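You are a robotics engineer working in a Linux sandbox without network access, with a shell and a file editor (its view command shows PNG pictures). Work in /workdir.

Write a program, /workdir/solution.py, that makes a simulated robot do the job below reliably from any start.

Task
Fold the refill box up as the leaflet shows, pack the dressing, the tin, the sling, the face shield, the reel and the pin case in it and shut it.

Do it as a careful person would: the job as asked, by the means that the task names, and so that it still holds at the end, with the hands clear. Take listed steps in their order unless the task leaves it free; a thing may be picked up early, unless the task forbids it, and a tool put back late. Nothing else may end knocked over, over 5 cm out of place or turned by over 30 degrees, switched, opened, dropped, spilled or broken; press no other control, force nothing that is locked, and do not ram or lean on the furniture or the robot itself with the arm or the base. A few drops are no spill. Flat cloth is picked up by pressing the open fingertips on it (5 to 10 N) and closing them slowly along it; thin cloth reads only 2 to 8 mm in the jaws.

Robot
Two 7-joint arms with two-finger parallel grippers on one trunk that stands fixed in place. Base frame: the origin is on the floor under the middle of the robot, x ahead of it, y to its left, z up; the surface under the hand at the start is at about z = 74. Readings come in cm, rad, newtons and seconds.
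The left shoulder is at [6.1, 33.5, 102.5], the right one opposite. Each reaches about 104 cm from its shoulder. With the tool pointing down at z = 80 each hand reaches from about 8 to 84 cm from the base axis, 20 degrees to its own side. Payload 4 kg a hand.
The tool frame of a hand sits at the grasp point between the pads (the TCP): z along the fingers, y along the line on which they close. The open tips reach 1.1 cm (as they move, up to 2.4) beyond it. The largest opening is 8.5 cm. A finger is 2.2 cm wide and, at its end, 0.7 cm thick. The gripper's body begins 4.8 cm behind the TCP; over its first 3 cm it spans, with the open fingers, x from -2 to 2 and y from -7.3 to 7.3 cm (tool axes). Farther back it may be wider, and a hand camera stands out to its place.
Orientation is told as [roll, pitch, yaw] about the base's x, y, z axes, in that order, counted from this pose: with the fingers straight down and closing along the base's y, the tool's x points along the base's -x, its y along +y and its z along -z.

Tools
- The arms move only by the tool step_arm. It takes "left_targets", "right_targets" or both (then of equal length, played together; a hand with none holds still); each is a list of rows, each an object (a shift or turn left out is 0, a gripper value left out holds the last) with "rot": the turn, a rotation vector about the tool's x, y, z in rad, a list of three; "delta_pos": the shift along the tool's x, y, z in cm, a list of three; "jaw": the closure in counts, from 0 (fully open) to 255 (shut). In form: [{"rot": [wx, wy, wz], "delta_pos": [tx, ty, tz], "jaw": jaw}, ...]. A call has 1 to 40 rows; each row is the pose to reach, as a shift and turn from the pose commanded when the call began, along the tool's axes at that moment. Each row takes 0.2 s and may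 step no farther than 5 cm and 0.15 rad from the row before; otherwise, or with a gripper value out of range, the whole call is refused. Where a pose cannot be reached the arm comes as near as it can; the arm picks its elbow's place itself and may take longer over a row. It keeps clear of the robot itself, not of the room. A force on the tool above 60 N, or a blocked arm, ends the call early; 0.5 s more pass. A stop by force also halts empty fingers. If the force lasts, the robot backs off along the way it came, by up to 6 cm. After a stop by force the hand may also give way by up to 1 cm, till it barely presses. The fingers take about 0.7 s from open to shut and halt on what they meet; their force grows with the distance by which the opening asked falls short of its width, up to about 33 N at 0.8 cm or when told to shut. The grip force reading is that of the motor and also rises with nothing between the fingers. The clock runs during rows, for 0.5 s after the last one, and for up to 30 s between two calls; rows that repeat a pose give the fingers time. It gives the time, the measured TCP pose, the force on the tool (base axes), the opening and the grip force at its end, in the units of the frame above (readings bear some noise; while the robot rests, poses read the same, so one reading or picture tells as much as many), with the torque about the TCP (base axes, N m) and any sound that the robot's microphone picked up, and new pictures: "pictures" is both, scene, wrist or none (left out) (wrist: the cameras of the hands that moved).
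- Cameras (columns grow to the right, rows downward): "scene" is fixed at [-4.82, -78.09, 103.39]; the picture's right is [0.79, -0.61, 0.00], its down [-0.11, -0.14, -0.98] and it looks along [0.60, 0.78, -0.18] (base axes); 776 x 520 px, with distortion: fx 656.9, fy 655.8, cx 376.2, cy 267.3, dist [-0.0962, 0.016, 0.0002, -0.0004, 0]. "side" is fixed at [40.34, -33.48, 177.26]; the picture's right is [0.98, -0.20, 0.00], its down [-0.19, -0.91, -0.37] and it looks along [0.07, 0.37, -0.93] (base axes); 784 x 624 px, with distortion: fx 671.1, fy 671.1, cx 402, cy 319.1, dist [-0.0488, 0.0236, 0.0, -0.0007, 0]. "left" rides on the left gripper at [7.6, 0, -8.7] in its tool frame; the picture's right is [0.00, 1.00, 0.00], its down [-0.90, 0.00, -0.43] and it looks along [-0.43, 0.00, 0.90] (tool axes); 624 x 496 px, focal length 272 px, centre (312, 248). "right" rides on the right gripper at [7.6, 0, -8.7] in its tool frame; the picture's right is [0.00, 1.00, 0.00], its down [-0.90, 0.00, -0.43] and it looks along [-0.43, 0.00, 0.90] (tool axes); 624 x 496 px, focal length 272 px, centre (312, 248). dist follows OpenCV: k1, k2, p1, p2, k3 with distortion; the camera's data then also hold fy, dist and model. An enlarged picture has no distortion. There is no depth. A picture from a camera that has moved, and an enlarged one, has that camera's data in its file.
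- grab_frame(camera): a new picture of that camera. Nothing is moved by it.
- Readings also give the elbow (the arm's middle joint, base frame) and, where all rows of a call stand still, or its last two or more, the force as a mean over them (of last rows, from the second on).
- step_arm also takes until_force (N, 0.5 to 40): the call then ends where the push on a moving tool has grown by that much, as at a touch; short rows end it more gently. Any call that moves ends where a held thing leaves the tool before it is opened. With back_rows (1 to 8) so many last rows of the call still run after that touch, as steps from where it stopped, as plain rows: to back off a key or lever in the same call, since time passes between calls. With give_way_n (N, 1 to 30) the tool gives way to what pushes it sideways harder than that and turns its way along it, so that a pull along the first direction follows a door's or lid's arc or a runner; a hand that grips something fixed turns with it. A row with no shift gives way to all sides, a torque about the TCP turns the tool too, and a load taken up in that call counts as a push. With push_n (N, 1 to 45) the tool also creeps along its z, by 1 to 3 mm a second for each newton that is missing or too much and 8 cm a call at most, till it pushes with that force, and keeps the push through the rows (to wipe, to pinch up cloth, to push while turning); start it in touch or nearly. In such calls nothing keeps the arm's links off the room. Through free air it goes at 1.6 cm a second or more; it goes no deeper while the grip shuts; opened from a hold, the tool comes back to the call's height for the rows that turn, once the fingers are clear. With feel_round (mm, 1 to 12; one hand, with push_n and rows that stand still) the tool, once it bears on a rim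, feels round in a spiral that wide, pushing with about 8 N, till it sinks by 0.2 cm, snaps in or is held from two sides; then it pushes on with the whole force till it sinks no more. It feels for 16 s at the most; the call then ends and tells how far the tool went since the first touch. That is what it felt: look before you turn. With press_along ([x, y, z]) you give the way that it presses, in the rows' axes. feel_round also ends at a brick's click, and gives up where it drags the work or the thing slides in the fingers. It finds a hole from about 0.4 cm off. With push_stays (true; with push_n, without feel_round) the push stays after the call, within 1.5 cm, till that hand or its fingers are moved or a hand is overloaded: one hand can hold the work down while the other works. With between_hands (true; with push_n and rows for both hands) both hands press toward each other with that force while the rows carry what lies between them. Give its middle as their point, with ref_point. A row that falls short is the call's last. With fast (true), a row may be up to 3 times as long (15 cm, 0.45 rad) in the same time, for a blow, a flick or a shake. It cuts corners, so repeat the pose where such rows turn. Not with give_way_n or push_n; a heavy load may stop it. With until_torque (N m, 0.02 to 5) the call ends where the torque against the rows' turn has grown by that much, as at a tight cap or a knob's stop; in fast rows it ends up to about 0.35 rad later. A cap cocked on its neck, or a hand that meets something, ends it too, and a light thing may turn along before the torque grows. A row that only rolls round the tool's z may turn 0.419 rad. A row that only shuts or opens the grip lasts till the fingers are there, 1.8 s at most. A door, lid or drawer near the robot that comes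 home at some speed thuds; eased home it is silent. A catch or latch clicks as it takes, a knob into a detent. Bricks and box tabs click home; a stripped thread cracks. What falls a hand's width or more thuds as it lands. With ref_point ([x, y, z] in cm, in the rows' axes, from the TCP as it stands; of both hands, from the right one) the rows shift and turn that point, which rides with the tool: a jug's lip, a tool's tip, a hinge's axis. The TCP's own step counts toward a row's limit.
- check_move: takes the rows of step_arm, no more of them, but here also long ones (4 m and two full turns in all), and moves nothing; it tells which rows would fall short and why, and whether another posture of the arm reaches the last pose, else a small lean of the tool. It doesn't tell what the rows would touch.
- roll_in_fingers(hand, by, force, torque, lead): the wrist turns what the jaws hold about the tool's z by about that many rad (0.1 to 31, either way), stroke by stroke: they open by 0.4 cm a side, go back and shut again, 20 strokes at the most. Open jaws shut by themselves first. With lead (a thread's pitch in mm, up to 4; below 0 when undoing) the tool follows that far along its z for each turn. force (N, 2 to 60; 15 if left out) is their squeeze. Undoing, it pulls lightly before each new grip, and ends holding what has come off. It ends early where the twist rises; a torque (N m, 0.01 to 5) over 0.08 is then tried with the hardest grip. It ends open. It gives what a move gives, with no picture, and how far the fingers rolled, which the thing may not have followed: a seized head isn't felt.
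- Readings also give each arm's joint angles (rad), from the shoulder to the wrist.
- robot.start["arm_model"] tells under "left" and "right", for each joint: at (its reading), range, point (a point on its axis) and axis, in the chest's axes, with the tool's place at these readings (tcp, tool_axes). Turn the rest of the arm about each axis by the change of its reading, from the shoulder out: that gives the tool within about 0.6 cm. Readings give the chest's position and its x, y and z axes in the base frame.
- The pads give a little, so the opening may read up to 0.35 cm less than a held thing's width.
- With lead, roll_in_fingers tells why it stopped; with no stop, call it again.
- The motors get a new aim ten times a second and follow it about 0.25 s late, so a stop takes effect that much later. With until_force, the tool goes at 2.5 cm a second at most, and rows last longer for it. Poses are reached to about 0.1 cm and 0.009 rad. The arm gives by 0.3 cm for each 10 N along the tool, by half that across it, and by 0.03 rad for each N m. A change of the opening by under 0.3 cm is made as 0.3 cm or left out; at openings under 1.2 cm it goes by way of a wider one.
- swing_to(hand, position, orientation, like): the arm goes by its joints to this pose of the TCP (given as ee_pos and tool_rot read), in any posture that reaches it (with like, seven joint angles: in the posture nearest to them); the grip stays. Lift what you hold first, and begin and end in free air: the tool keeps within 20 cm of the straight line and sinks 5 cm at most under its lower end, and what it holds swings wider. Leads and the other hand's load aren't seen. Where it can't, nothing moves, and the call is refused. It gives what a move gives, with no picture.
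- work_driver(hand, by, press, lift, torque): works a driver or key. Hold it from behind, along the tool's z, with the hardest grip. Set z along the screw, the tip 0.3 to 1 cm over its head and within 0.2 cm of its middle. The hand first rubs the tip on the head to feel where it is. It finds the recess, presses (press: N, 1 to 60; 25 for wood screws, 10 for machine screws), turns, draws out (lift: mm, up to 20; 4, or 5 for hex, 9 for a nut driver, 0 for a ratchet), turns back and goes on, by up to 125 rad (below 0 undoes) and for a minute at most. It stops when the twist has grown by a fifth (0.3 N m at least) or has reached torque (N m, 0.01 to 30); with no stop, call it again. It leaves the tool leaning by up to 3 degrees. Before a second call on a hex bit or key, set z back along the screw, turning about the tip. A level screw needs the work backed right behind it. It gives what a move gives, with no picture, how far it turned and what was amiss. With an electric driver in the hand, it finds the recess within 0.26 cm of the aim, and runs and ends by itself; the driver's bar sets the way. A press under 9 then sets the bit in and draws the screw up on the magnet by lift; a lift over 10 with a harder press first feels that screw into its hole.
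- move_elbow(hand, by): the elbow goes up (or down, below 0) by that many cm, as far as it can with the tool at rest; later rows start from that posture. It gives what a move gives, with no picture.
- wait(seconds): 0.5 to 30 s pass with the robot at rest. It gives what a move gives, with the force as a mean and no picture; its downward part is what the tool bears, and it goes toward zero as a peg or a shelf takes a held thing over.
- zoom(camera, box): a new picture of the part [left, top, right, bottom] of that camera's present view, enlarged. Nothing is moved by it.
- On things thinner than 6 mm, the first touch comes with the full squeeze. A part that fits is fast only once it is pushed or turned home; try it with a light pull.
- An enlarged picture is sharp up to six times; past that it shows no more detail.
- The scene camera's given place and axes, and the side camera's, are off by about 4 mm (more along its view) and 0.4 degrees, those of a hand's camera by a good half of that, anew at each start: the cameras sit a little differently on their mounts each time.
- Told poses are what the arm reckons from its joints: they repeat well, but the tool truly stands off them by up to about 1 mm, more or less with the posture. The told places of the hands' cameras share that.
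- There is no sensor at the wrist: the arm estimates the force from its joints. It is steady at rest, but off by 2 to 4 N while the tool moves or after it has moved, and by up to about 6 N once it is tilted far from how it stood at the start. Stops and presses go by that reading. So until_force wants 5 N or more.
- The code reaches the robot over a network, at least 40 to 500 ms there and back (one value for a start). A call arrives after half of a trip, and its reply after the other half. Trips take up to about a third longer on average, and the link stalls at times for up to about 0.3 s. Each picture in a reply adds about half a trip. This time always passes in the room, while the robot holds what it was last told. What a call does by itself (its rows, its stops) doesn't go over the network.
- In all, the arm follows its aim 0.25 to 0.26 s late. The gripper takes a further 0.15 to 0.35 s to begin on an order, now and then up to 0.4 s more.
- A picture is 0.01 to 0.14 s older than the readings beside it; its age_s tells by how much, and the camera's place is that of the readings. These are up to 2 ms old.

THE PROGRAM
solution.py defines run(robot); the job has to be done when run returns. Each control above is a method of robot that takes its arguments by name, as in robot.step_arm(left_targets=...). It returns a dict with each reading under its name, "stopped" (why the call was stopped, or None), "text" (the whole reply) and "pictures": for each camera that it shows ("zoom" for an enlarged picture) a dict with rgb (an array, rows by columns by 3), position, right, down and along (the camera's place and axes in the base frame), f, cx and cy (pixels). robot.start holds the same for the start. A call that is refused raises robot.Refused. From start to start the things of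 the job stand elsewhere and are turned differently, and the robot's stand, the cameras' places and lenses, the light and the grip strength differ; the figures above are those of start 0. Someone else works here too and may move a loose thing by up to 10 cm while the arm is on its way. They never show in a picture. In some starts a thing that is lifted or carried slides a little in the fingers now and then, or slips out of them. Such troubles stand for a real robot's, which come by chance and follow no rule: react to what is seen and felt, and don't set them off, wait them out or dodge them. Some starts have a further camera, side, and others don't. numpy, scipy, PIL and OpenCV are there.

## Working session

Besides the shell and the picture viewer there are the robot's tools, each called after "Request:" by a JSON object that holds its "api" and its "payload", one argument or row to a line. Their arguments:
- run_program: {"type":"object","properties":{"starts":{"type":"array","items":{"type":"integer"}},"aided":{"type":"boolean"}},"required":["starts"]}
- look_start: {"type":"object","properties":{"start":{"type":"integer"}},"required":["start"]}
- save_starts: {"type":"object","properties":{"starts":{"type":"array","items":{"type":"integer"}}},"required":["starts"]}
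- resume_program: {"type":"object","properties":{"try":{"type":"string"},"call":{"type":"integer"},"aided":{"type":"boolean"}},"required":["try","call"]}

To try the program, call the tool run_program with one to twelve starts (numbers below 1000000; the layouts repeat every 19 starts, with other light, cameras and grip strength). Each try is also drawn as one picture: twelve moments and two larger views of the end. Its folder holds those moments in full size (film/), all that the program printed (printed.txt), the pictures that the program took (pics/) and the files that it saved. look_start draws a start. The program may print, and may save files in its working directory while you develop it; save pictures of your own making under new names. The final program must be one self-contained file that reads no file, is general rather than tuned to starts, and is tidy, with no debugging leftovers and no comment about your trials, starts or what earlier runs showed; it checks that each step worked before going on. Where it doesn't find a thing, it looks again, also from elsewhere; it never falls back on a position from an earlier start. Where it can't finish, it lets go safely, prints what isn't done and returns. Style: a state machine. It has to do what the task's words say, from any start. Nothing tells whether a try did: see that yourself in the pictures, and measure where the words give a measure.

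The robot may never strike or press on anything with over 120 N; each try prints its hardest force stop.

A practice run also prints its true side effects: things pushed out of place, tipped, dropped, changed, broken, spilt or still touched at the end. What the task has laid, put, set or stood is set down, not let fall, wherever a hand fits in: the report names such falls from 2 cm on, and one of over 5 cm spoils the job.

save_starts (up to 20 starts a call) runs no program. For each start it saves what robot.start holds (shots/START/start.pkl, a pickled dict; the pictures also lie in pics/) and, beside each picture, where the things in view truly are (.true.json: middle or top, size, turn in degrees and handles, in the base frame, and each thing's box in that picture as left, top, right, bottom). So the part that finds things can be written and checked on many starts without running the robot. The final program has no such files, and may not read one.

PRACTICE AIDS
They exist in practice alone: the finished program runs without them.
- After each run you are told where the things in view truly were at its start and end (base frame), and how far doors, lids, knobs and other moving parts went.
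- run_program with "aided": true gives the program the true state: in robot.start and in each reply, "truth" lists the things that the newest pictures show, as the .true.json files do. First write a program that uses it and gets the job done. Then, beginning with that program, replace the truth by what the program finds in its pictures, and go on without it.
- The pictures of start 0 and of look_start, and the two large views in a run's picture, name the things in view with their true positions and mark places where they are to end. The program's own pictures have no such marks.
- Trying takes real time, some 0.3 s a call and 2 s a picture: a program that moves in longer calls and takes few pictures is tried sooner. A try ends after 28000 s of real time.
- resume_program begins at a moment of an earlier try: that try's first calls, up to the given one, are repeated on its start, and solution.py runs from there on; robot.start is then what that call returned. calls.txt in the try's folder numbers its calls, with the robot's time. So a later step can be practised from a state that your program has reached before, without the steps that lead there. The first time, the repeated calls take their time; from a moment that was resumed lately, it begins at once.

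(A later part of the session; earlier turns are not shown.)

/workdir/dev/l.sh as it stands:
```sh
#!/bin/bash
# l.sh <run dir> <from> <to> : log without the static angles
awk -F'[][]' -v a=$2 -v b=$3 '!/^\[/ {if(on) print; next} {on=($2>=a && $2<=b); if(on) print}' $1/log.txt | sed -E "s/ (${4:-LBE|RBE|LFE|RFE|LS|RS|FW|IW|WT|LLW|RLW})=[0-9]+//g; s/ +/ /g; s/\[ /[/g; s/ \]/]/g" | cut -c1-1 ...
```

Request:
{"api": "run_program", "payload": {
  "starts": [197,200,207,209,210,211,212,213,214,215],
  "aided": true
}}

```text
start 197: the program ran to its end; ended at 740 s after 369 calls; force stops 0; side effects: none; picture: runs/082_start197/film.png
truly, at the start (base frame, cm): refill box middle [49.8, 19.3, 74.1], turned -73.0 degrees; dressing middle [40.7, -9.7, 75.3], turned 88.0 degrees; refill box inside top [49.9, 19.4, 74.3], turned -73.0 degrees; tin middle [40.1, -19.1, 75.3], turned 81.0 degrees; sling middle [49.3, -10.3, 75.4], turned 91.0 degrees; face shield middle [57.9, -10.9, 75.3], turned 83.0 degrees; reel middle [48.7, -19.7, 75.2], turned 84.0 degrees; pin case middle [57.2, -20.3, 75.2], turned 87.0 degrees; refill box back wall middle [59.4, 22.3, 74.1], turned to -0.0 degrees (shut 90.0, open 0.0); refill box right side middle [53.6, 6.8, 74.1], turned to 0.0 degrees (shut 90.0, open 0.0); refill box front wall middle [40.1, 16.4, 74.1], turned to -0.0 degrees (shut 90.0, open 0.0); refill tray middle [49.0, -15.0, 74.6], turned 86.0 degrees; refill box right back ear middle [63.2, 9.8, 74.1], turned to 0.0 degrees (shut 90.0, open 0.0); refill box wall top middle [37.4, 15.5, 74.1], turned to -0.0 degrees (shut 90.0, open 0.0); refill box right front ear middle [43.8, 3.8, 74.1], turned to -0.0 degrees (shut 90.0, open 0.0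); refill box left side middle [45.9, 31.9, 74.1], turned to 0.0 degrees (shut 90.0, open 0.0)
truly, at the end (base frame, cm): refill box middle [49.2, 12.5, 74.1], turned 0.0 degrees; dressing middle [43.2, 10.0, 75.2], turned 180.0 degrees; refill box inside top [49.2, 12.6, 74.3], turned 0.0 degrees; tin middle [50.4, 9.7, 75.2], turned 1.0 degrees; sling middle [55.2, 16.0, 75.3], turned -179.0 degrees; face shield middle [48.8, 15.6, 75.2], turned 0.0 degrees; reel middle [56.4, 10.0, 75.1], turned 84.0 degrees; pin case middle [42.6, 16.1, 75.1], turned 1.0 degrees; refill tray middle [49.0, -15.0, 74.6], turned 86.0 degrees; refill box wall top middle [49.2, 5.1, 79.1], turned to 86.3 degrees (shut 90.0, open 0.0); refill box left front ear middle [41.5, 5.1, 76.6], turned to 89.6 degrees (shut 90.0, open 0.0); refill box front wall middle [49.2, 4.8, 76.6], turned to 89.4 degrees (shut 90.0, open 0.0); refill box left back ear middle [41.2, 19.7, 76.6], turned to 89.5 degrees (shut 90.0, open 0.0); refill box back wall middle [49.1, 20.2, 76.6], turned to 87.5 degrees (shut 90.0, open 0.0); refill box inner wall middle [49.2, 5.5, 76.7], turned to 93.0 degrees (shut 90.0, open 0.0); refill box lid flap middle [49.2, 5.9, 76.9], turned to 86.6 degrees (shut 90.0, open 0.0)
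truly, parts that move: refill box back wall turns from 90 (shut) to 0 (open) degrees: -0 at the start, -0.1 to 90.5 on the way, 87.5 at the end; refill box right side turns from 90 (shut) to 0 (open) degrees: 0 at the start, 0 to 92 on the way, 89.3 at the end; refill box front wall turns from 90 (shut) to 0 (open) degrees: -0 at the start, -0 to 90.6 on the way, 89.4 at the end; refill box right back ear turns from 90 (shut) to 0 (open) degrees: 0 at the start, 0 to 172 on the way, 89.5 at the end; refill box wall top turns from 90 (shut) to 0 (open) degrees: -0 at the start, -0 to 89.9 on the way, 86.3 at the end; refill box right front ear turns from 90 (shut) to 0 (open) degrees: -0 at the start, -0 to 172 on the way, 89.6 at the end; refill box left side turns from 90 (shut) to 0 (open) degrees: 0 at the start, 0 to 92 on the way, 89 at the end; refill box lid turns from 90 (shut) to 0 (open) degrees: 0 at the start, -0.1 to 93 on the way, 93 at the end

start 200: the program ran to its end; ended at 742 s after 355 calls; force stops 0; side effects: none; picture: runs/082_start200/film.png
truly, at the start (base frame, cm): refill box middle [51.7, 18.5, 74.1], turned -1.0 degrees; dressing middle [55.0, -10.2, 75.3], turned 68.0 degrees; refill box inside top [51.7, 18.7, 74.3], turned -1.0 degrees; tin middle [51.2, -18.8, 75.3], turned 61.0 degrees; sling middle [62.9, -13.7, 75.4], turned 71.0 degrees; face shield middle [70.8, -17.2, 75.3], turned 63.0 degrees; reel middle [59.1, -22.3, 75.2], turned 64.0 degrees; pin case middle [66.9, -25.8, 75.2], turned 67.0 degrees; refill box front wall middle [51.6, 8.4, 74.1], turned to -0.0 degrees (shut 90.0, open 0.0); refill box back wall middle [51.8, 28.6, 74.1], turned to -0.0 degrees (shut 90.0, open 0.0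); refill box wall top middle [51.5, 5.6, 74.1], turned to -0.0 degrees (shut 90.0, open 0.0); refill tray middle [61.0, -18.0, 74.6], turned 66.0 degrees; refill box left side middle [38.6, 18.7, 74.1], turned to 0.0 degrees (shut 90.0, open 0.0); refill box right side middle [64.8, 18.4, 74.1], turned to 0.0 degrees (shut 90.0, open 0.0); refill box inner wall middle [51.5, 2.9, 74.1], turned to -0.0 degrees (shut 90.0, open 0.0); refill box left front ear middle [38.5, 8.4, 74.1], turned to -0.0 degrees (shut 90.0, open 0.0)
truly, at the end (base frame, cm): refill box middle [49.3, 12.8, 74.1], turned 1.0 degrees; dressing middle [43.4, 10.2, 75.2], turned 1.0 degrees; refill box inside top [49.3, 13.0, 74.3], turned 1.0 degrees; tin middle [50.6, 9.9, 75.2], turned 3.0 degrees; sling middle [55.3, 16.3, 75.3], turned 1.0 degrees; face shield middle [48.8, 15.8, 75.2], turned 1.0 degrees; reel middle [56.6, 10.4, 75.1], turned 64.0 degrees; pin case middle [42.7, 16.2, 75.1], turned 1.0 degrees; refill box wall top middle [49.4, 5.5, 79.1], turned to 86.1 degrees (shut 90.0, open 0.0); refill box left front ear middle [41.6, 5.4, 76.6], turned to 89.6 degrees (shut 90.0, open 0.0); refill box front wall middle [49.4, 5.2, 76.6], turned to 89.4 degrees (shut 90.0, open 0.0); refill box back wall middle [49.2, 20.6, 76.6], turned to 87.5 degrees (shut 90.0, open 0.0); refill box left back ear middle [41.2, 20.1, 76.6], turned to 89.6 degrees (shut 90.0, open 0.0); refill box inner wall middle [49.4, 5.9, 76.7], turned to 93.1 degrees (shut 90.0, open 0.0); refill box lid flap middle [49.3, 6.3, 76.8], turned to 86.4 degrees (shut 90.0, open 0.0); refill tray middle [61.0, -18.0, 74.6], turned 66.0 degrees
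truly, parts that move: refill box front wall turns from 90 (shut) to 0 (open) degrees: -0 at the start, -0 to 90.6 on the way, 89.4 at the end; refill box back wall turns from 90 (shut) to 0 (open) degrees: -0 at the start, -0.1 to 90.5 on the way, 87.5 at the end; refill box wall top turns from 90 (shut) to 0 (open) degrees: -0 at the start, -0 to 90 on the way, 86.1 at the end; refill box left side turns from 90 (shut) to 0 (open) degrees: 0 at the start, 0 to 92 on the way, 89 at the end; refill box right side turns from 90 (shut) to 0 (open) degrees: 0 at the start, 0 to 92 on the way, 89.3 at the end; refill box inner wall turns from 90 (shut) to 0 (open) degrees: -0 at the start, -0 to 154.6 on the way, 93.1 at the end; refill box left front ear turns from 90 (shut) to 0 (open) degrees: -0 at the start, -0 to 172 on the way, 89.6 at the end; refill box right back ear turns from 90 (shut) to 0 (open) degrees: 0 at the start, 0 to 172 on the way, 89.6 at the end

start 207: the program ran to its end; ended at 763 s after 373 calls; force stops 0; side effects: none; picture: runs/082_start207/film.png
truly, at the start (base frame, cm): refill box middle [57.1, 13.4, 74.1], turned -54.0 degrees; dressing middle [47.6, -35.2, 75.3], turned 172.0 degrees; refill box inside top [57.3, 13.5, 74.3], turned -54.0 degrees; tin middle [56.9, -36.8, 75.3], turned 165.0 degrees; sling middle [49.1, -26.7, 75.4], turned 175.0 degrees; face shield middle [50.6, -18.2, 75.3], turned 167.0 degrees; reel middle [58.4, -28.3, 75.2], turned 168.0 degrees; pin case middle [59.9, -19.9, 75.2], turned 171.0 degrees; refill box front wall middle [48.9, 7.5, 74.1], turned to -0.0 degrees (shut 90.0, open 0.0); refill box wall top middle [46.6, 5.9, 74.1], turned to -0.0 degrees (shut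 90.0, open 0.0); refill box left side middle [49.5, 24.0, 74.1], turned to 0.0 degrees (shut 90.0, open 0.0); refill box inner wall middle [44.4, 4.3, 74.1], turned to -0.0 degrees (shut 90.0, open 0.0); refill tray middle [53.7, -27.5, 74.6], turned 170.0 degrees; refill box left front ear middle [41.2, 18.1, 74.1], turned to -0.0 degrees (shut 90.0, open 0.0); refill box back wall middle [65.4, 19.2, 74.1], turned to -0.0 degrees (shut 90.0, open 0.0); refill box right side middle [64.7, 2.7, 74.1], turned to 0.0 degrees (shut 90.0, open 0.0)
truly, at the end (base frame, cm): refill box middle [49.4, 12.1, 74.1], turned 0.0 degrees; dressing middle [43.2, 9.6, 75.2], turned 180.0 degrees; refill box inside top [49.4, 12.2, 74.3], turned 0.0 degrees; tin middle [50.5, 9.3, 75.2], turned -179.0 degrees; sling middle [55.4, 15.5, 75.3], turned 180.0 degrees; face shield middle [49.0, 15.3, 75.2], turned 180.0 degrees; reel middle [56.4, 9.5, 75.1], turned 168.0 degrees; pin case middle [42.8, 15.8, 75.1], turned -180.0 degrees; refill box wall top middle [49.3, 4.7, 79.1], turned to 86.7 degrees (shut 90.0, open 0.0); refill box left front ear middle [41.6, 4.8, 76.6], turned to 89.6 degrees (shut 90.0, open 0.0); refill box front wall middle [49.3, 4.4, 76.6], turned to 89.4 degrees (shut 90.0, open 0.0); refill box left back ear middle [41.5, 19.4, 76.6], turned to 89.6 degrees (shut 90.0, open 0.0); refill box back wall middle [49.4, 19.8, 76.6], turned to 87.5 degrees (shut 90.0, open 0.0); refill box inner wall middle [49.3, 5.1, 76.7], turned to 92.5 degrees (shut 90.0, open 0.0); refill tray middle [53.7, -27.5, 74.6], turned 170.0 degrees; refill box lid flap middle [49.4, 5.6, 76.9], turned to 86.5 degrees (shut 90.0, open 0.0)
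truly, parts that move: refill box front wall turns from 90 (shut) to 0 (open) degrees: -0 at the start, -0 to 90.7 on the way, 89.4 at the end; refill box wall top turns from 90 (shut) to 0 (open) degrees: -0 at the start, -0 to 89.2 on the way, 86.7 at the end; refill box left side turns from 90 (shut) to 0 (open) degrees: 0 at the start, 0 to 92 on the way, 89 at the end; refill box inner wall turns from 90 (shut) to 0 (open) degrees: -0 at the start, -0 to 154.7 on the way, 92.5 at the end; refill box left front ear turns from 90 (shut) to 0 (open) degrees: -0 at the start, -0 to 172 on the way, 89.6 at the end; refill box back wall turns from 90 (shut) to 0 (open) degrees: -0 at the start, -0.1 to 90.5 on the way, 87.5 at the end; refill box right side turns from 90 (shut) to 0 (open) degrees: 0 at the start, 0 to 92 on the way, 89.3 at the end; refill box left back ear turns from 90 (shut) to 0 (open) degrees: 0 at the start, 0 to 172 on the way, 89.6 at the end

start 209: the program ran to its end; ended at 760 s after 436 calls; force stops 0; side effects: none; picture: runs/082_start209/film.png
truly, at the start (base frame, cm): refill box middle [48.3, 12.0, 74.1], turned -80.0 degrees; dressing middle [43.2, -13.2, 75.3], turned 68.0 degrees; refill box inside top [48.4, 12.1, 74.3], turned -80.0 degrees; tin middle [39.4, -21.8, 75.3], turned 61.0 degrees; sling middle [51.0, -16.7, 75.4], turned 71.0 degrees; face shield middle [58.9, -20.2, 75.3], turned 63.0 degrees; reel middle [47.3, -25.3, 75.2], turned 64.0 degrees; pin case middle [55.1, -28.8, 75.2], turned 67.0 degrees; refill box front wall middle [38.3, 10.3, 74.1], turned to -0.0 degrees (shut 90.0, open 0.0); refill box wall top middle [35.6, 9.8, 74.1], turned to -0.0 degrees (shut 90.0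, open 0.0); refill box inner wall middle [32.9, 9.3, 74.1], turned to -0.0 degrees (shut 90.0, open 0.0); refill box left side middle [46.0, 25.0, 74.1], turned to 0.0 degrees (shut 90.0, open 0.0); refill box back wall middle [58.2, 13.8, 74.1], turned to -0.0 degrees (shut 90.0, open 0.0); refill box right side middle [50.6, -0.9, 74.1], turned to 0.0 degrees (shut 90.0, open 0.0); refill box left front ear middle [35.9, 23.1, 74.1], turned to -0.0 degrees (shut 90.0, open 0.0); refill box right front ear middle [40.5, -2.7, 74.1], turned to -0.0 degrees (shut 90.0, open 0.0)
truly, at the end (base frame, cm): refill box middle [47.7, 12.1, 74.1], turned 0.0 degrees; dressing middle [41.7, 9.7, 75.2], turned 0.0 degrees; refill box inside top [47.7, 12.2, 74.3], turned 0.0 degrees; tin middle [48.9, 9.4, 75.2], turned 1.0 degrees; sling middle [53.8, 15.6, 75.3], turned 0.0 degrees; face shield middle [47.2, 15.6, 75.2], turned 2.0 degrees; reel middle [54.9, 9.7, 75.1], turned 64.0 degrees; pin case middle [41.2, 15.8, 75.1], turned 0.0 degrees; refill tray middle [49.2, -21.0, 74.6], turned 66.0 degrees; refill box wall top middle [47.7, 4.7, 79.1], turned to 86.1 degrees (shut 90.0, open 0.0); refill box front wall middle [47.7, 4.4, 76.6], turned to 89.4 degrees (shut 90.0, open 0.0); refill box back wall middle [47.7, 19.8, 76.6], turned to 87.5 degrees (shut 90.0, open 0.0); refill box left front ear middle [40.0, 4.7, 76.6], turned to 89.6 degrees (shut 90.0, open 0.0); refill box inner wall middle [47.7, 5.1, 76.7], turned to 93.0 degrees (shut 90.0, open 0.0); refill box left back ear middle [39.8, 19.4, 76.6], turned to 89.6 degrees (shut 90.0, open 0.0); refill box lid flap middle [47.7, 5.6, 76.7], turned to 86.0 degrees (shut 90.0, open 0.0)
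truly, parts that move: refill box front wall turns from 90 (shut) to 0 (open) degrees: -0 at the start, -0 to 90.6 on the way, 89.4 at the end; refill box wall top turns from 90 (shut) to 0 (open) degrees: -0 at the start, -0 to 89.3 on the way, 86.1 at the end; refill box inner wall turns from 90 (shut) to 0 (open) degrees: -0 at the start, -0 to 154.7 on the way, 93 at the end; refill box left side turns from 90 (shut) to 0 (open) degrees: 0 at the start, 0 to 92 on the way, 89 at the end; refill box back wall turns from 90 (shut) to 0 (open) degrees: -0 at the start, -0.1 to 90.5 on the way, 87.5 at the end; refill box right side turns from 90 (shut) to 0 (open) degrees: 0 at the start, 0 to 92 on the way, 89.4 at the end; refill box left front ear turns from 90 (shut) to 0 (open) degrees: -0 at the start, -0 to 172 on the way, 89.6 at the end; refill box right front ear turns from 90 (shut) to 0 (open) degrees: -0 at the start, -0 to 172 on the way, 89.6 at the end
pick: the right hand does not get down
put: the right hand was stopped: stopped in row 6 (right hand): the held thing left the tool; the commanded pose is now the measured one
put: the right hand was stopped: stopped in row 3 (right hand): the held thing left the tool; the commanded pose is now the measured one

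start 210: the program ran to its end; ended at 653 s after 375 calls; force stops 0; side effects: none; picture: runs/082_start210/film.png
truly, at the start (base frame, cm): refill box middle [38.1, 17.8, 74.1], turned -86.0 degrees; dressing middle [53.8, -25.0, 75.3], turned -60.0 degrees; refill box inside top [38.3, 17.8, 74.3], turned -86.0 degrees; tin middle [49.4, -16.8, 75.3], turned -67.0 degrees; sling middle [46.2, -29.1, 75.4], turned -57.0 degrees; face shield middle [38.7, -33.2, 75.3], turned -65.0 degrees; reel middle [41.8, -20.8, 75.2], turned -64.0 degrees; pin case middle [34.2, -24.9, 75.2], turned -61.0 degrees; refill box right side middle [38.9, 4.7, 74.1], turned to 0.0 degrees (shut 90.0, open 0.0); refill tray middle [44.0, -25.0, 74.6], turned -62.0 degrees; refill box right front ear middle [28.7, 4.1, 74.1], turned to -0.0 degrees (shut 90.0, open 0.0); refill box right back ear middle [49.0, 5.4, 74.1], turned to 0.0 degrees (shut 90.0, open 0.0); refill box front wall middle [28.0, 17.2, 74.1], turned to -0.0 degrees (shut 90.0, open 0.0); refill box wall top middle [25.2, 17.0, 74.1], turned to -0.0 degrees (shut 90.0, open 0.0); refill box back wall middle [48.2, 18.5, 74.1], turned to -0.0 degrees (shut 90.0, open 0.0); refill box inner wall middle [22.5, 16.9, 74.1], turned to -0.0 degrees (shut 90.0, open 0.0)
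truly, at the end (base frame, cm): refill box middle [47.8, 11.9, 74.1], turned -1.0 degrees; dressing middle [41.7, 9.7, 75.2], turned -1.0 degrees; refill box inside top [47.8, 12.1, 74.3], turned -1.0 degrees; tin middle [49.2, 9.2, 75.2], turned -1.0 degrees; sling middle [53.8, 15.3, 75.3], turned 0.0 degrees; face shield middle [47.7, 15.1, 75.2], turned -1.0 degrees; reel middle [54.9, 9.5, 75.1], turned -65.0 degrees; pin case middle [41.4, 15.7, 75.1], turned -1.0 degrees; refill tray middle [44.0, -25.0, 74.6], turned -62.0 degrees; refill box wall top middle [47.7, 4.6, 79.1], turned to 86.8 degrees (shut 90.0, open 0.0); refill box front wall middle [47.7, 4.3, 76.6], turned to 89.4 degrees (shut 90.0, open 0.0); refill box back wall middle [47.9, 19.7, 76.6], turned to 87.5 degrees (shut 90.0, open 0.0); refill box left back ear middle [40.0, 19.4, 76.6], turned to 89.6 degrees (shut 90.0, open 0.0); refill box left front ear middle [40.0, 4.7, 76.6], turned to 89.6 degrees (shut 90.0, open 0.0); refill box inner wall middle [47.7, 5.0, 76.7], turned to 92.4 degrees (shut 90.0, open 0.0); refill box lid flap middle [47.7, 5.4, 76.8], turned to 86.2 degrees (shut 90.0, open 0.0)
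truly, parts that move: refill box right side turns from 90 (shut) to 0 (open) degrees: 0 at the start, -0.1 to 92 on the way, 89.4 at the end; refill box right front ear turns from 90 (shut) to 0 (open) degrees: -0 at the start, -0 to 172 on the way, 89.6 at the end; refill box right back ear turns from 90 (shut) to 0 (open) degrees: 0 at the start, 0 to 172 on the way, 89.6 at the end; refill box front wall turns from 90 (shut) to 0 (open) degrees: -0 at the start, -0 to 90.6 on the way, 89.4 at the end; refill box wall top turns from 90 (shut) to 0 (open) degrees: -0 at the start, -0 to 89.6 on the way, 86.8 at the end; refill box back wall turns from 90 (shut) to 0 (open) degrees: -0 at the start, -0.1 to 90.5 on the way, 87.5 at the end; refill box inner wall turns from 90 (shut) to 0 (open) degrees: -0 at the start, -0 to 154.7 on the way, 92.4 at the end; refill box lid turns from 90 (shut) to 0 (open) degrees: 0 at the start, -0.1 to 93.5 on the way, 93.5 at the end

start 211: the program ran to its end; ended at 769 s after 374 calls; force stops 0; side effects: none; picture: runs/082_start211/film.png
truly, at the start (base frame, cm): refill box middle [49.1, 21.9, 74.1], turned 6.0 degrees; dressing middle [61.6, -15.4, 75.3], turned -74.0 degrees; refill box inside top [49.1, 22.1, 74.3], turned 6.0 degrees; tin middle [59.3, -6.3, 75.3], turned -81.0 degrees; sling middle [53.2, -17.5, 75.4], turned -71.0 degrees; face shield middle [44.9, -19.5, 75.3], turned -79.0 degrees; reel middle [51.0, -8.4, 75.2], turned -78.0 degrees; pin case middle [42.6, -10.4, 75.2], turned -75.0 degrees; refill box back wall middle [48.0, 32.0, 74.1], turned to -0.0 degrees (shut 90.0, open 0.0); refill tray middle [52.1, -12.9, 74.6], turned -76.0 degrees; refill box front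 wall middle [50.2, 11.8, 74.1], turned to -0.0 degrees (shut 90.0, open 0.0); refill box left side middle [36.1, 20.5, 74.1], turned to 0.0 degrees (shut 90.0, open 0.0); refill box right side middle [62.2, 23.3, 74.1], turned to 0.0 degrees (shut 90.0, open 0.0); refill box left back ear middle [35.0, 30.5, 74.1], turned to 0.0 degrees (shut 90.0, open 0.0); refill box right back ear middle [61.1, 33.3, 74.1], turned to 0.0 degrees (shut 90.0, open 0.0); refill box wall top middle [50.5, 9.1, 74.1], turned to -0.0 degrees (shut 90.0, open 0.0)
truly, at the end (base frame, cm): refill box middle [48.4, 12.6, 74.1], turned -1.0 degrees; dressing middle [42.2, 10.3, 75.2], turned -1.0 degrees; refill box inside top [48.4, 12.7, 74.3], turned -1.0 degrees; tin middle [49.6, 9.8, 75.2], turned -1.0 degrees; sling middle [54.4, 15.9, 75.3], turned -1.0 degrees; face shield middle [48.0, 15.8, 75.2], turned -1.0 degrees; reel middle [55.6, 9.8, 75.1], turned -79.0 degrees; pin case middle [42.1, 16.4, 75.1], turned -1.0 degrees; refill tray middle [52.1, -12.9, 74.6], turned -76.0 degrees; refill box wall top middle [48.2, 5.2, 79.1], turned to 87.0 degrees (shut 90.0, open 0.0); refill box front wall middle [48.2, 4.9, 76.6], turned to 89.4 degrees (shut 90.0, open 0.0); refill box back wall middle [48.5, 20.3, 76.6], turned to 87.5 degrees (shut 90.0, open 0.0); refill box left back ear middle [40.6, 20.1, 76.6], turned to 89.6 degrees (shut 90.0, open 0.0); refill box left front ear middle [40.5, 5.4, 76.6], turned to 89.6 degrees (shut 90.0, open 0.0); refill box inner wall middle [48.2, 5.6, 76.7], turned to 92.3 degrees (shut 90.0, open 0.0); refill box lid flap middle [48.2, 6.0, 76.7], turned to 85.9 degrees (shut 90.0, open 0.0)
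truly, parts that move: refill box back wall turns from 90 (shut) to 0 (open) degrees: -0 at the start, -0.1 to 90.5 on the way, 87.5 at the end; refill box front wall turns from 90 (shut) to 0 (open) degrees: -0 at the start, -0 to 90.6 on the way, 89.4 at the end; refill box left side turns from 90 (shut) to 0 (open) degrees: 0 at the start, 0 to 92 on the way, 89.1 at the end; refill box right side turns from 90 (shut) to 0 (open) degrees: 0 at the start, 0 to 92 on the way, 89.4 at the end; refill box left back ear turns from 90 (shut) to 0 (open) degrees: 0 at the start, 0 to 172 on the way, 89.6 at the end; refill box right back ear turns from 90 (shut) to 0 (open) degrees: 0 at the start, 0 to 172 on the way, 89.6 at the end; refill box wall top turns from 90 (shut) to 0 (open) degrees: -0 at the start, -0 to 90 on the way, 87 at the end; refill box right front ear turns from 90 (shut) to 0 (open) degrees: -0 at the start, -0 to 172 on the way, 89.6 at the end

start 212: the program ran to its end; ended at 723 s after 395 calls; force stops 0; side effects: none; picture: runs/082_start212/film.png
truly, at the start (base frame, cm): refill box middle [36.8, 24.6, 74.1], turned 0.0 degrees; dressing middle [38.8, -25.9, 75.3], turned 143.0 degrees; refill box inside top [36.8, 24.8, 74.3], turned 0.0 degrees; tin middle [46.1, -31.8, 75.3], turned 136.0 degrees; sling middle [44.2, -19.2, 75.4], turned 146.0 degrees; face shield middle [49.6, -12.5, 75.3], turned 138.0 degrees; reel middle [51.5, -25.1, 75.2], turned 139.0 degrees; pin case middle [56.9, -18.4, 75.2], turned 142.0 degrees; refill tray middle [47.9, -22.2, 74.6], turned 141.0 degrees; refill box right front ear middle [50.0, 14.5, 74.1], turned to -0.0 degrees (shut 90.0, open 0.0); refill box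 inner wall middle [37.0, 9.0, 74.1], turned to -0.0 degrees (shut 90.0, open 0.0); refill box wall top middle [36.9, 11.7, 74.1], turned to -0.0 degrees (shut 90.0, open 0.0); refill box front wall middle [36.9, 14.5, 74.1], turned to -0.0 degrees (shut 90.0, open 0.0); refill box right side middle [50.0, 24.7, 74.1], turned to 0.0 degrees (shut 90.0, open 0.0); refill box left front ear middle [23.8, 14.3, 74.1], turned to -0.0 degrees (shut 90.0, open 0.0); refill box left side middle [23.7, 24.5, 74.1], turned to 0.0 degrees (shut 90.0, open 0.0)
truly, at the end (base frame, cm): refill box middle [47.6, 12.0, 74.1], turned 0.0 degrees; dressing middle [41.3, 9.6, 75.2], turned 180.0 degrees; refill box inside top [47.6, 12.2, 74.3], turned 0.0 degrees; tin middle [48.6, 9.2, 75.2], turned 180.0 degrees; sling middle [53.5, 15.5, 75.3], turned 180.0 degrees; face shield middle [47.3, 15.2, 75.2], turned -179.0 degrees; reel middle [54.5, 9.3, 75.1], turned 139.0 degrees; pin case middle [41.1, 15.8, 75.1], turned 180.0 degrees; refill tray middle [47.9, -22.2, 74.6], turned 141.0 degrees; refill box wall top middle [47.6, 4.6, 79.1], turned to 86.9 degrees (shut 90.0, open 0.0); refill box front wall middle [47.5, 4.3, 76.6], turned to 89.4 degrees (shut 90.0, open 0.0); refill box back wall middle [47.7, 19.7, 76.6], turned to 87.5 degrees (shut 90.0, open 0.0); refill box left front ear middle [39.8, 4.7, 76.6], turned to 89.6 degrees (shut 90.0, open 0.0); refill box left back ear middle [39.8, 19.4, 76.6], turned to 89.5 degrees (shut 90.0, open 0.0); refill box inner wall middle [47.6, 5.0, 76.7], turned to 92.3 degrees (shut 90.0, open 0.0); refill box lid flap middle [47.6, 5.5, 76.7], turned to 86.1 degrees (shut 90.0, open 0.0)
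truly, parts that move: refill box right front ear turns from 90 (shut) to 0 (open) degrees: -0 at the start, -0 to 172 on the way, 89.6 at the end; refill box inner wall turns from 90 (shut) to 0 (open) degrees: -0 at the start, -0 to 154.7 on the way, 92.3 at the end; refill box wall top turns from 90 (shut) to 0 (open) degrees: -0 at the start, -0 to 89.6 on the way, 86.9 at the end; refill box front wall turns from 90 (shut) to 0 (open) degrees: -0 at the start, -0 to 90.6 on the way, 89.4 at the end; refill box right side turns from 90 (shut) to 0 (open) degrees: 0 at the start, 0 to 92 on the way, 89.4 at the end; refill box left front ear turns from 90 (shut) to 0 (open) degrees: -0 at the start, -0 to 172 on the way, 89.6 at the end; refill box left side turns from 90 (shut) to 0 (open) degrees: 0 at the start, 0 to 92 on the way, 89 at the end; refill box right back ear turns from 90 (shut) to 0 (open) degrees: 0 at the start, 0 to 172 on the way, 89.5 at the end
put: the right hand does not get down

start 213: the program ran to its end; ended at 853 s after 374 calls; force stops 0; side effects: none; picture: runs/082_start213/film.png
truly, at the start (base frame, cm): refill box middle [45.7, 12.1, 74.1], turned -73.0 degrees; dressing middle [43.0, -30.8, 75.3], turned 180.0 degrees; refill box inside top [45.8, 12.2, 74.3], turned -73.0 degrees; tin middle [52.4, -31.1, 75.3], turned 173.0 degrees; sling middle [43.3, -22.2, 75.4], turned -177.0 degrees; face shield middle [43.6, -13.6, 75.3], turned 175.0 degrees; reel middle [52.7, -22.6, 75.2], turned 176.0 degrees; pin case middle [53.0, -14.0, 75.2], turned 179.0 degrees; refill box right front ear middle [39.6, -3.4, 74.1], turned to -0.0 degrees (shut 90.0, open 0.0); refill box front wall middle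 [36.0, 9.2, 74.1], turned to -0.0 degrees (shut 90.0, open 0.0); refill box wall top middle [33.3, 8.4, 74.1], turned to -0.0 degrees (shut 90.0, open 0.0); refill box inner wall middle [30.7, 7.6, 74.1], turned to -0.0 degrees (shut 90.0, open 0.0); refill box right side middle [49.4, -0.4, 74.1], turned to 0.0 degrees (shut 90.0, open 0.0); refill box left front ear middle [32.1, 21.7, 74.1], turned to -0.0 degrees (shut 90.0, open 0.0); refill box right back ear middle [59.1, 2.5, 74.1], turned to 0.0 degrees (shut 90.0, open 0.0); refill box back wall middle [55.4, 15.0, 74.1], turned to -0.0 degrees (shut 90.0, open 0.0)
truly, at the end (base frame, cm): refill box middle [47.9, 12.3, 74.1], turned 0.0 degrees; dressing middle [41.8, 9.9, 75.2], turned 180.0 degrees; refill box inside top [47.9, 12.5, 74.3], turned 0.0 degrees; tin middle [49.1, 9.6, 75.2], turned 180.0 degrees; sling middle [53.9, 15.7, 75.3], turned 179.0 degrees; face shield middle [47.6, 15.6, 75.2], turned 180.0 degrees; reel middle [55.2, 9.7, 75.1], turned 175.0 degrees; pin case middle [41.3, 16.1, 75.1], turned -180.0 degrees; refill tray middle [48.0, -22.4, 74.6], turned 178.0 degrees; refill box wall top middle [47.9, 5.0, 79.1], turned to 86.3 degrees (shut 90.0, open 0.0); refill box front wall middle [47.9, 4.6, 76.6], turned to 89.4 degrees (shut 90.0, open 0.0); refill box back wall middle [47.9, 20.1, 76.6], turned to 87.5 degrees (shut 90.0, open 0.0); refill box left front ear middle [40.1, 5.0, 76.6], turned to 89.6 degrees (shut 90.0, open 0.0); refill box left back ear middle [40.0, 19.7, 76.6], turned to 89.6 degrees (shut 90.0, open 0.0); refill box inner wall middle [47.9, 5.4, 76.7], turned to 92.8 degrees (shut 90.0, open 0.0); refill box lid flap middle [47.9, 5.8, 76.7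], turned to 85.9 degrees (shut 90.0, open 0.0)
truly, parts that move: refill box right front ear turns from 90 (shut) to 0 (open) degrees: -0 at the start, -0 to 172 on the way, 89.6 at the end; refill box front wall turns from 90 (shut) to 0 (open) degrees: -0 at the start, -0 to 90.6 on the way, 89.4 at the end; refill box wall top turns from 90 (shut) to 0 (open) degrees: -0 at the start, -0 to 89.5 on the way, 86.3 at the end; refill box inner wall turns from 90 (shut) to 0 (open) degrees: -0 at the start, -0 to 154.7 on the way, 92.8 at the end; refill box right side turns from 90 (shut) to 0 (open) degrees: 0 at the start, 0 to 92 on the way, 89.4 at the end; refill box left front ear turns from 90 (shut) to 0 (open) degrees: -0 at the start, -0 to 172 on the way, 89.6 at the end; refill box right back ear turns from 90 (shut) to 0 (open) degrees: 0 at the start, 0 to 172 on the way, 89.6 at the end; refill box back wall turns from 90 (shut) to 0 (open) degrees: -0 at the start, -0.1 to 90.5 on the way, 87.5 at the end

start 214: the program ran to its end; ended at 780 s after 363 calls; force stops 0; side effects: none; picture: runs/082_start214/film.png
truly, at the start (base frame, cm): refill box middle [46.8, 22.5, 74.1], turned -16.0 degrees; dressing middle [50.6, -3.7, 75.3], turned -14.0 degrees; refill box inside top [46.8, 22.7, 74.3], turned -16.0 degrees; tin middle [41.5, -1.1, 75.3], turned -21.0 degrees; sling middle [48.3, -12.0, 75.4], turned -11.0 degrees; face shield middle [45.9, -20.2, 75.3], turned -19.0 degrees; reel middle [39.2, -9.4, 75.2], turned -18.0 degrees; pin case middle [36.9, -17.7, 75.2], turned -15.0 degrees; refill box right side middle [59.4, 19.0, 74.1], turned to 0.0 degrees (shut 90.0, open 0.0); refill box front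 wall middle [44.0, 12.8, 74.1], turned to -0.0 degrees (shut 90.0, open 0.0); refill box right front ear middle [56.6, 9.1, 74.1], turned to -0.0 degrees (shut 90.0, open 0.0); refill box wall top middle [43.3, 10.1, 74.1], turned to -0.0 degrees (shut 90.0, open 0.0); refill box inner wall middle [42.5, 7.4, 74.1], turned to -0.0 degrees (shut 90.0, open 0.0); refill box back wall middle [49.5, 32.3, 74.1], turned to -0.0 degrees (shut 90.0, open 0.0); refill box right back ear middle [62.1, 28.7, 74.1], turned to 0.0 degrees (shut 90.0, open 0.0); refill box left side middle [34.1, 26.1, 74.1], turned to 0.0 degrees (shut 90.0, open 0.0)
truly, at the end (base frame, cm): refill box middle [48.2, 17.3, 74.1], turned -1.0 degrees; dressing middle [42.1, 15.1, 75.2], turned -1.0 degrees; refill box inside top [48.2, 17.4, 74.3], turned -1.0 degrees; tin middle [49.3, 14.6, 75.2], turned -1.0 degrees; sling middle [54.3, 20.7, 75.3], turned -2.0 degrees; face shield middle [47.9, 20.6, 75.2], turned -1.0 degrees; reel middle [55.2, 14.7, 75.1], turned -19.0 degrees; pin case middle [41.9, 21.1, 75.1], turned -1.0 degrees; refill tray middle [43.7, -10.7, 74.6], turned -16.0 degrees; refill box wall top middle [48.1, 9.9, 79.1], turned to 85.9 degrees (shut 90.0, open 0.0); refill box front wall middle [48.1, 9.6, 76.6], turned to 89.4 degrees (shut 90.0, open 0.0); refill box back wall middle [48.3, 25.0, 76.6], turned to 87.5 degrees (shut 90.0, open 0.0); refill box left front ear middle [40.3, 10.0, 76.6], turned to 89.6 degrees (shut 90.0, open 0.0); refill box left back ear middle [40.3, 24.7, 76.6], turned to 89.6 degrees (shut 90.0, open 0.0); refill box inner wall middle [48.1, 10.3, 76.7], turned to 93.3 degrees (shut 90.0, open 0.0); refill box lid flap middle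 [48.1, 10.7, 76.8], turned to 86.3 degrees (shut 90.0, open 0.0)
truly, parts that move: refill box right side turns from 90 (shut) to 0 (open) degrees: 0 at the start, 0 to 92 on the way, 89.3 at the end; refill box front wall turns from 90 (shut) to 0 (open) degrees: -0 at the start, -0 to 90.7 on the way, 89.4 at the end; refill box right front ear turns from 90 (shut) to 0 (open) degrees: -0 at the start, -0 to 172 on the way, 89.6 at the end; refill box wall top turns from 90 (shut) to 0 (open) degrees: -0 at the start, -0 to 89.2 on the way, 85.9 at the end; refill box inner wall turns from 90 (shut) to 0 (open) degrees: -0 at the start, -0 to 154.7 on the way, 93.3 at the end; refill box back wall turns from 90 (shut) to 0 (open) degrees: -0 at the start, -0.1 to 90.5 on the way, 87.5 at the end; refill box right back ear turns from 90 (shut) to 0 (open) degrees: 0 at the start, 0 to 172 on the way, 89.6 at the end; refill box left side turns from 90 (shut) to 0 (open) degrees: 0 at the start, 0 to 92 on the way, 89 at the end

start 215: the program ran to its end; ended at 1080 s after 595 calls; force stops 0; side effects: none; picture: runs/082_start215/film.png
truly, at the start (base frame, cm): refill box middle [59.9, 40.0, 74.1], turned 1.0 degrees; dressing middle [43.3, -9.2, 75.3], turned 142.0 degrees; refill box inside top [59.9, 40.2, 74.3], turned 1.0 degrees; tin middle [50.4, -15.2, 75.3], turned 135.0 degrees; sling middle [48.8, -2.6, 75.4], turned 145.0 degrees; face shield middle [54.3, 4.0, 75.3], turned 137.0 degrees; reel middle [56.0, -8.7, 75.2], turned 138.0 degrees; pin case middle [61.5, -2.1, 75.2], turned 141.0 degrees; refill tray middle [52.4, -5.6, 74.6], turned 140.0 degrees; refill box left front ear middle [47.1, 29.5, 74.1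], turned to -0.0 degrees (shut 90.0, open 0.0); refill box left side middle [46.8, 39.8, 74.1], turned to 0.0 degrees (shut 90.0, open 0.0); refill box front wall middle [60.2, 29.9, 74.1], turned to -0.0 degrees (shut 90.0, open 0.0); refill box wall top middle [60.2, 27.1, 74.1], turned to -0.0 degrees (shut 90.0, open 0.0); refill box inner wall middle [60.3, 24.4, 74.1], turned to -0.0 degrees (shut 90.0, open 0.0); refill box left back ear middle [46.6, 49.8, 74.1], turned to 0.0 degrees (shut 90.0, open 0.0); refill box back wall middle [59.7, 50.2, 74.1], turned to -0.0 degrees (shut 90.0, open 0.0)
truly, at the end (base frame, cm): refill box middle [54.7, 22.2, 74.1], turned -1.0 degrees; dressing middle [48.7, 19.8, 75.2], turned 179.0 degrees; refill box inside top [54.7, 22.4, 74.3], turned -1.0 degrees; tin middle [56.4, 19.4, 75.2], turned -179.0 degrees; sling middle [60.8, 25.7, 75.3], turned 178.0 degrees; face shield middle [54.6, 25.3, 75.2], turned 179.0 degrees; reel middle [62.0, 19.5, 75.1], turned 136.0 degrees; pin case middle [47.0, 26.0, 75.1], turned 179.0 degrees; refill box wall top middle [54.5, 14.9, 79.1], turned to 87.3 degrees (shut 90.0, open 0.0); refill box left back ear middle [46.9, 30.1, 76.6], turned to 82.8 degrees (shut 90.0, open 0.0); refill box back wall middle [54.9, 32.1, 75.3], turned to 28.5 degrees (shut 90.0, open 0.0); refill box right back ear middle [62.8, 29.5, 76.6], turned to 88.2 degrees (shut 90.0, open 0.0); refill box inner wall middle [54.5, 15.3, 76.7], turned to 91.8 degrees (shut 90.0, open 0.0); refill box left side middle [44.0, 22.5, 76.6], turned to 89.0 degrees (shut 90.0, open 0.0); refill box front wall middle [54.5, 14.6, 76.6], turned to 89.4 degrees (shut 90.0, open 0.0); refill box lid flap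 middle [55.3, 47.3, 85.1], turned to 50.8 degrees (shut 90.0, open 0.0)
truly, parts that move: refill box left front ear turns from 90 (shut) to 0 (open) degrees: -0 at the start, -0 to 172 on the way, 89.6 at the end; refill box left side turns from 90 (shut) to 0 (open) degrees: 0 at the start, 0 to 92 on the way, 89 at the end; refill box front wall turns from 90 (shut) to 0 (open) degrees: -0 at the start, -0 to 90.6 on the way, 89.4 at the end; refill box wall top turns from 90 (shut) to 0 (open) degrees: -0 at the start, -0 to 89.5 on the way, 87.3 at the end; refill box inner wall turns from 90 (shut) to 0 (open) degrees: -0 at the start, -0 to 154.4 on the way, 91.8 at the end; refill box left back ear turns from 90 (shut) to 0 (open) degrees: 0 at the start, 0 to 172 on the way, 82.8 at the end; refill box back wall turns from 90 (shut) to 0 (open) degrees: -0 at the start, -0.1 to 36.9 on the way, 28.5 at the end; refill box right front ear turns from 90 (shut) to 0 (open) degrees: -0 at the start, -0 to 172 on the way, 89.6 at the end
pick: the tin is not between the fingers
put: the right hand fell short
recover: the right hand fell short
pick: the right hand does not get down
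put: the right hand fell short
recover: the right hand fell short
put: the right hand fell short
recover: the right hand fell short
put: the right hand fell short
recover: the right hand fell short
put: the right hand fell short
recover: the right hand fell short
put: the right hand fell short
recover: the right hand fell short
put: the right hand fell short
recover: the right hand fell short
put: the right hand fell short
Not done: packing the pin case, shutting the box
```

```bash
cd /workdir; grep -n "TROUBLE" runs/082_start215/log.txt | head -5; grep "STATE \(pick\|put\|recover\)" runs/082_start215/log.txt | cut -c1-30 | tr '\n' ';' | cut -c1-900; echo; awk '/TROUBLE put/{c++} c==0{a[NR%14]=$0; n=NR} c==1&&!d{for(i=n+1;i<=n+14;i++)print a[i%14]; d=1} c==1{k++; if(k<22)print}' runs/082_start215/log.txt | sed -E "s/ (LBE|RBE|LFE|RFE|LS|RS|FW|IW|WT|LLW|RLW|LF)=[0-9]+//g; s/ +/ /g; s/\[ /[/g; s/ \]/]/g" | cut -c1-230
```

```text
288:TROUBLE pick: the tin is not between the fingers
400:TROUBLE put: the right hand fell short
404:TROUBLE recover: the right hand fell short
432:TROUBLE pick: the right hand does not get down
463:TROUBLE put: the right hand fell short
[261] STATE pick t=484 FW=89 I;[270] STATE put t=500 FW=89 LF;[281] STATE pick t=517 FW=89 I;[289] STATE recover t=533 FW=8;[297] STATE pick t=546 FW=89 I;[307] STATE put t=565 FW=89 IW;[316] STATE pick t=578 FW=89 I;[324] STATE put t=595 FW=89 IW;[333] STATE pick t=608 BW=37 I;[340] STATE put t=621 FW=89 IW;[349] STATE pick t=635 BW=37 F;[357] STATE put t=650 FW=89 IW;[366] STATE pick t=662 BW=37 F;[374] STATE put t=678 FW=89 IW;[384] STATE recover t=696 BW=3;[385] STATE recover t=697 BW=3;[392] STATE pick t=708 FW=89 I;[412] STATE recover t=744 BW=2;[420] STATE pick t=757 FW=89 I;[428] STATE put t=775 BW=28 FW;[438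] STATE recover t=791 BW=2;[439] STATE recover t=793 BW=2;[446] STATE pick t=803 FW=89 I;[454] STATE put t=822 BW=28 FW;[464] STATE recover t=839 BW=2;[465] STATE recover t=840 BW=2;[472] STATE pick t=852 FW=89 I;[480] STATE put t=870 BW=28 FW;[490] STATE recover t=887 BW=2;[

[374] STATE put t=678 box=54.8,22.0,0
[375] put/shift t=679 |r e=[-0.06 0.01 0.04] F=[1.3 1.5 0.] w=3.41 g=17 z=7.23 box=54.8,22.0,0
[376] travel/travel t=682 |r e=[-0.06 0.05 -0.05] F=[0.7 -0.1 2.2] w=3.41 g=17 z=7.13 BW=37 box=54.8,22.0,0
 (377 step_arm) right hand out of reach, approached as far as the arm can: row 4 (row 4: joint 4 at its end (1 is at the shoulder); short by 0.6 cm and 0.0 rad)
[377] look_inside/shift t=684 |r e=[-0.65 -0.14 0.] F=[0.7 0.6 1.3] w=3.41 g=17 z=7.18 BW=37 box=54.8,22.0,0
 weak fit 1.00 320 [54.7 22.02 -0.38]
[378] LOOK [54.7 22.02 -0.38] err [-0.1 0.02 -0.38] 1.00 320
[379] step/put t=686 |r e=[-0.64 -0.16 -0.03] F=[1.5 -0.9 -0.7] w=3.41 g=18 z=7.15 BW=37 box=54.8,22.0,0
[380] feel/shift t=689 |r e=[-0.66 -0.08 -0.05] F=[1.9 -0.3 2.] w=3.41 g=17 z=1.73 BW=37 box=54.8,22.0,0
[381] feel/shift t=690 |r e=[0. 0. 0.] F=[3.9 1.4 1.5] w=3.41 g=17 z=0.89 BW=37 box=54.8,22.0,0
[382] put/unhand t=692 |r e=[-0.1 -0.06 -0.03] F=[4. 2.5 0.4] w=4.12 g=0 z=0.94 BW=37 box=54.8,22.0,0
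[383] put/unhand t=694 |r e=[-0.14 -0.06 0.01] F=[1.9 0.9 0.9] w=8.53 g=0 z=14.07 BW=37 box=54.8,22.0,0
 (384 step_arm) right hand out of reach, approached as far as the arm can: row 4 (row 4: joint 4 at its end (1 is at the shoulder); short by 1.8 cm and 0.0 rad)
[384] look_inside/shift t=696 |r e=[0. 0. 0.] F=[2.9 1.9 0.7] w=8.53 g=0 z=13.98 BW=37 box=54.8,22.0,0
TROUBLE put: the right hand fell short
[384] STATE recover t=696 BW=37 box=54.8,22.0,0
 (385 step_arm) right hand out of reach, approached as far as the arm can: row 1 (row 1: joint 4 at its end (1 is at the shoulder); short by 1.0 cm and 0.0 rad)
[385] travel/travel t=697 |r e=[0. 0. 0.] F=[1.3 0.2 1.] w=8.53 g=0 z=15.66 BW=37 box=54.8,22.0,0
TROUBLE recover: the right hand fell short
[385] STATE recover t=697 BW=37 box=54.8,22.0,0
[386] travel/travel t=701 |r e=[-0.12 0. 0.11] F=[1.7 0.5 0.2] w=8.53 g=0 z=22.00 BW=37 box=54.8,22.0,0
[387] travel/travel t=703 |l e=[-0.03 -0.03 -0.02] F=[0.6 1.7 -0.2] w=8.49 g=0 z=23.85 box=54.8,22.0,0
[389] travel/travel t=706 |l e=[-0.01 0.02 -0.01] F=[0.2 0.7 0.6] w=8.49 g=0 z=23.87 box=54.8,22.0,0
[391] travel/travel t=708 |l e=[0.01 -0.04 -0.01] F=[-0.6 1. 1.] w=8.49 g=0 z=23.86 box=54.8,22.0,0
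[392] LOOK [54.85 22.1 -0.38] err [0.05 0.1 -0.38] 1.00 2043 back wall=36(37) lid=0(0)
[392] STATE pick t=708 box=54.8,22.0,0
[393] travel/travel t=713 |l e=[-0.06 0.02 -0.04] F=[0.5 -0.2 1.] w=8.49 g=0 z=21.84 BW=37 box=54.8,22.0,0
[394] travel/travel t=715 |r e=[0.01 0.02 0.17] F=[1. 2.4 -0.2] w=8.53 g=0 z=13.35 box=54.8,22.0,0
[395] THINGS reel=[-0.2 0.1 0.]
[396] travel/travel t=718 |r e=[-0.07 -0.04 0.24] F=[3.7 0.7 1.] w=8.53 g=0 z=20.13 box=54.8,22.0,0
[397] THINGS tin=[-0.1 -0.1 -1.3] reel=[-0.2 0. 0.]
[398] travel/travel t=721 |r e=[-0.01 0.05 -0.07] F=[1.6 1.1 0.7] w=8.53 g=0 z=20.13 box=54.8,22.0,0
[399] THINGS dres=[-0.2 -0.1 1.2] tin=[-0.1 -0.1 3.9]
[400] travel/travel t=724 |r e=[0.02 0.06 -0.06] F=[0.3 0.8 0.8] w=8.53 g=0 z=20.14 box=54.8,22.0,0
[401] THINGS tin=[-0.2 -0.1 -2.3] slin=[-0.1 -0. 1.5] reel=[-0.3 -0.2 0.]
```

```bash
cd /workdir; grep -h "out of reach" runs/0[5-8]*/log.txt | sed -E 's/^ *\([0-9]+ step_arm\) //' | cut -c1-200 | sed -E 's/[0-9]+\.[0-9]+/X/g' | sort | uniq -c | sort -rn | head -8; grep -c "out of reach" runs/07[0-9]*/log.txt runs/08*/log.txt | grep -v ':0' | tr '\n' ' '; dev/l.sh runs/082_start215 402 413 | cut -c1-140; dev/g.sh 082 | awk '/== .*215/{exit} {print}' | grep -v STATE | cut -c1-150
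```

```text
     16 right hand out of reach, approached as far as the arm can: row 4 (row 4: joint 4 at its end (1 is at the shoulder); short by X cm and X rad)
      9 left hand out of reach, approached as far as the arm can: row 4 (row 4: joint 4, 6 at its end (1 is at the shoulder); short by X cm and X rad)
      8 right hand out of reach, approached as far as the arm can: row 4 (row 4: the arm would meet the other arm; short by X cm and X rad)
      8 right hand out of reach, approached as far as the arm can: row 1 (row 1: the arm would meet the other arm; short by X cm and X rad)
      7 right hand out of reach, approached as far as the arm can: row 1 (row 1: joint 4 at its end (1 is at the shoulder); short by X cm and X rad)
      1 right hand out of reach, approached as far as the arm can: row 6 (row 6: the arm would meet the other arm; short by X cm and X rad)
      1 left hand out of reach, approached as far as the arm can: row 1 (row 1: joint 6 at its end (1 is at the shoulder); short by X cm and X rad)
runs/071_start8/log.txt:27 runs/082_start215/log.txt:23 [402] travel/travel t=727 |r e=[-0.02 0.09 0.02] F=[2.3 1.3 0.8] w=8.53 g=0 z=20.22 BW=37 LF=51 box=54.8,22.0,0
[403] THINGS
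[404] travel/travel t=729 |r e=[-0.04 0.09 -0.02] F=[1.3 0.1 2.4] w=8.53 g=0 z=20.18 BW=37 LF=51 box=54.8,22.0,0
[405] THINGS
[406] travel/travel t=732 |l e=[-0.08 0. -0.01] F=[-0.2 0.8 0.7] w=8.49 g=0 z=19.86 box=54.8,22.0,0
[407] THINGS dres=[0.1 0.1 0.6] tin=[0.2 0.1 -0.7] slin=[0.2 0.1 -1.5] face=[0.2 0.1 -1.7] reel=[-0.1 0.1 0.] pin =[0. 0. 0.2]
[408] travel/travel t=736 |l e=[-0.03 0.05 0.] F=[0.6 1.7 -0.3] w=8.49 g=0 z=21.87 BW=37 LF=51 box=54.8,22.0,0
[409] travel/travel t=739 |r e=[0.09 0.08 -0.06] F=[1. 0.2 1.5] w=8.53 g=0 z=13.10 BW=37 LF=51 box=54.8,22.0,0
[410] THINGS dres=[-0. -0.1 0.3] face=[-0. -0. 0.3] pin =[0.2 -0. -1.2]
[411] travel/travel t=741 |r e=[0.04 0.08 -0.09] F=[2. 0.5 2.] w=5.12 g=0 z=6.62 BW=37 box=54.8,22.0,0
[412] feel/shift t=744 |r e=[0. 0. 0.] F=[3.6 2.2 -0.2] w=5.12 g=0 z=4.05 BW=28 box=54.8,22.0,0
TROUBLE pick: the right hand does not get down
[412] STATE recover t=744 BW=28 box=54.8,22.0,0
[413] recover/clear_hands t=746 |r e=[0. -0.09 0.04] F=[2.2 0.8 -0.1] w=6.32 g=0 z=15.03 BW=28 LF=51 box=54.8,22.0,0
== runs/082_start197
== runs/082_start200
== runs/082_start207
== runs/082_start209
[263] TROUBLE pick: the right hand does not get down 
[295] TROUBLE put: the right hand was stopped: stopped in row 6 (right hand): the held thing left the tool; the commanded pose is now the measured one
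[380] TROUBLE put: the right hand was stopped: stopped in row 3 (right hand): the held thing left the tool; the commanded pose is now the measured one
== runs/082_start210
== runs/082_start211
== runs/082_start212
[274] TROUBLE put: the right hand does not get down 
== runs/082_start213
[236] LOOK [47.68 12.12 0.25] err [-0.12 -0.48 0.25] 0.98 660 back wall=36(-0) 
== runs/082_start214
```

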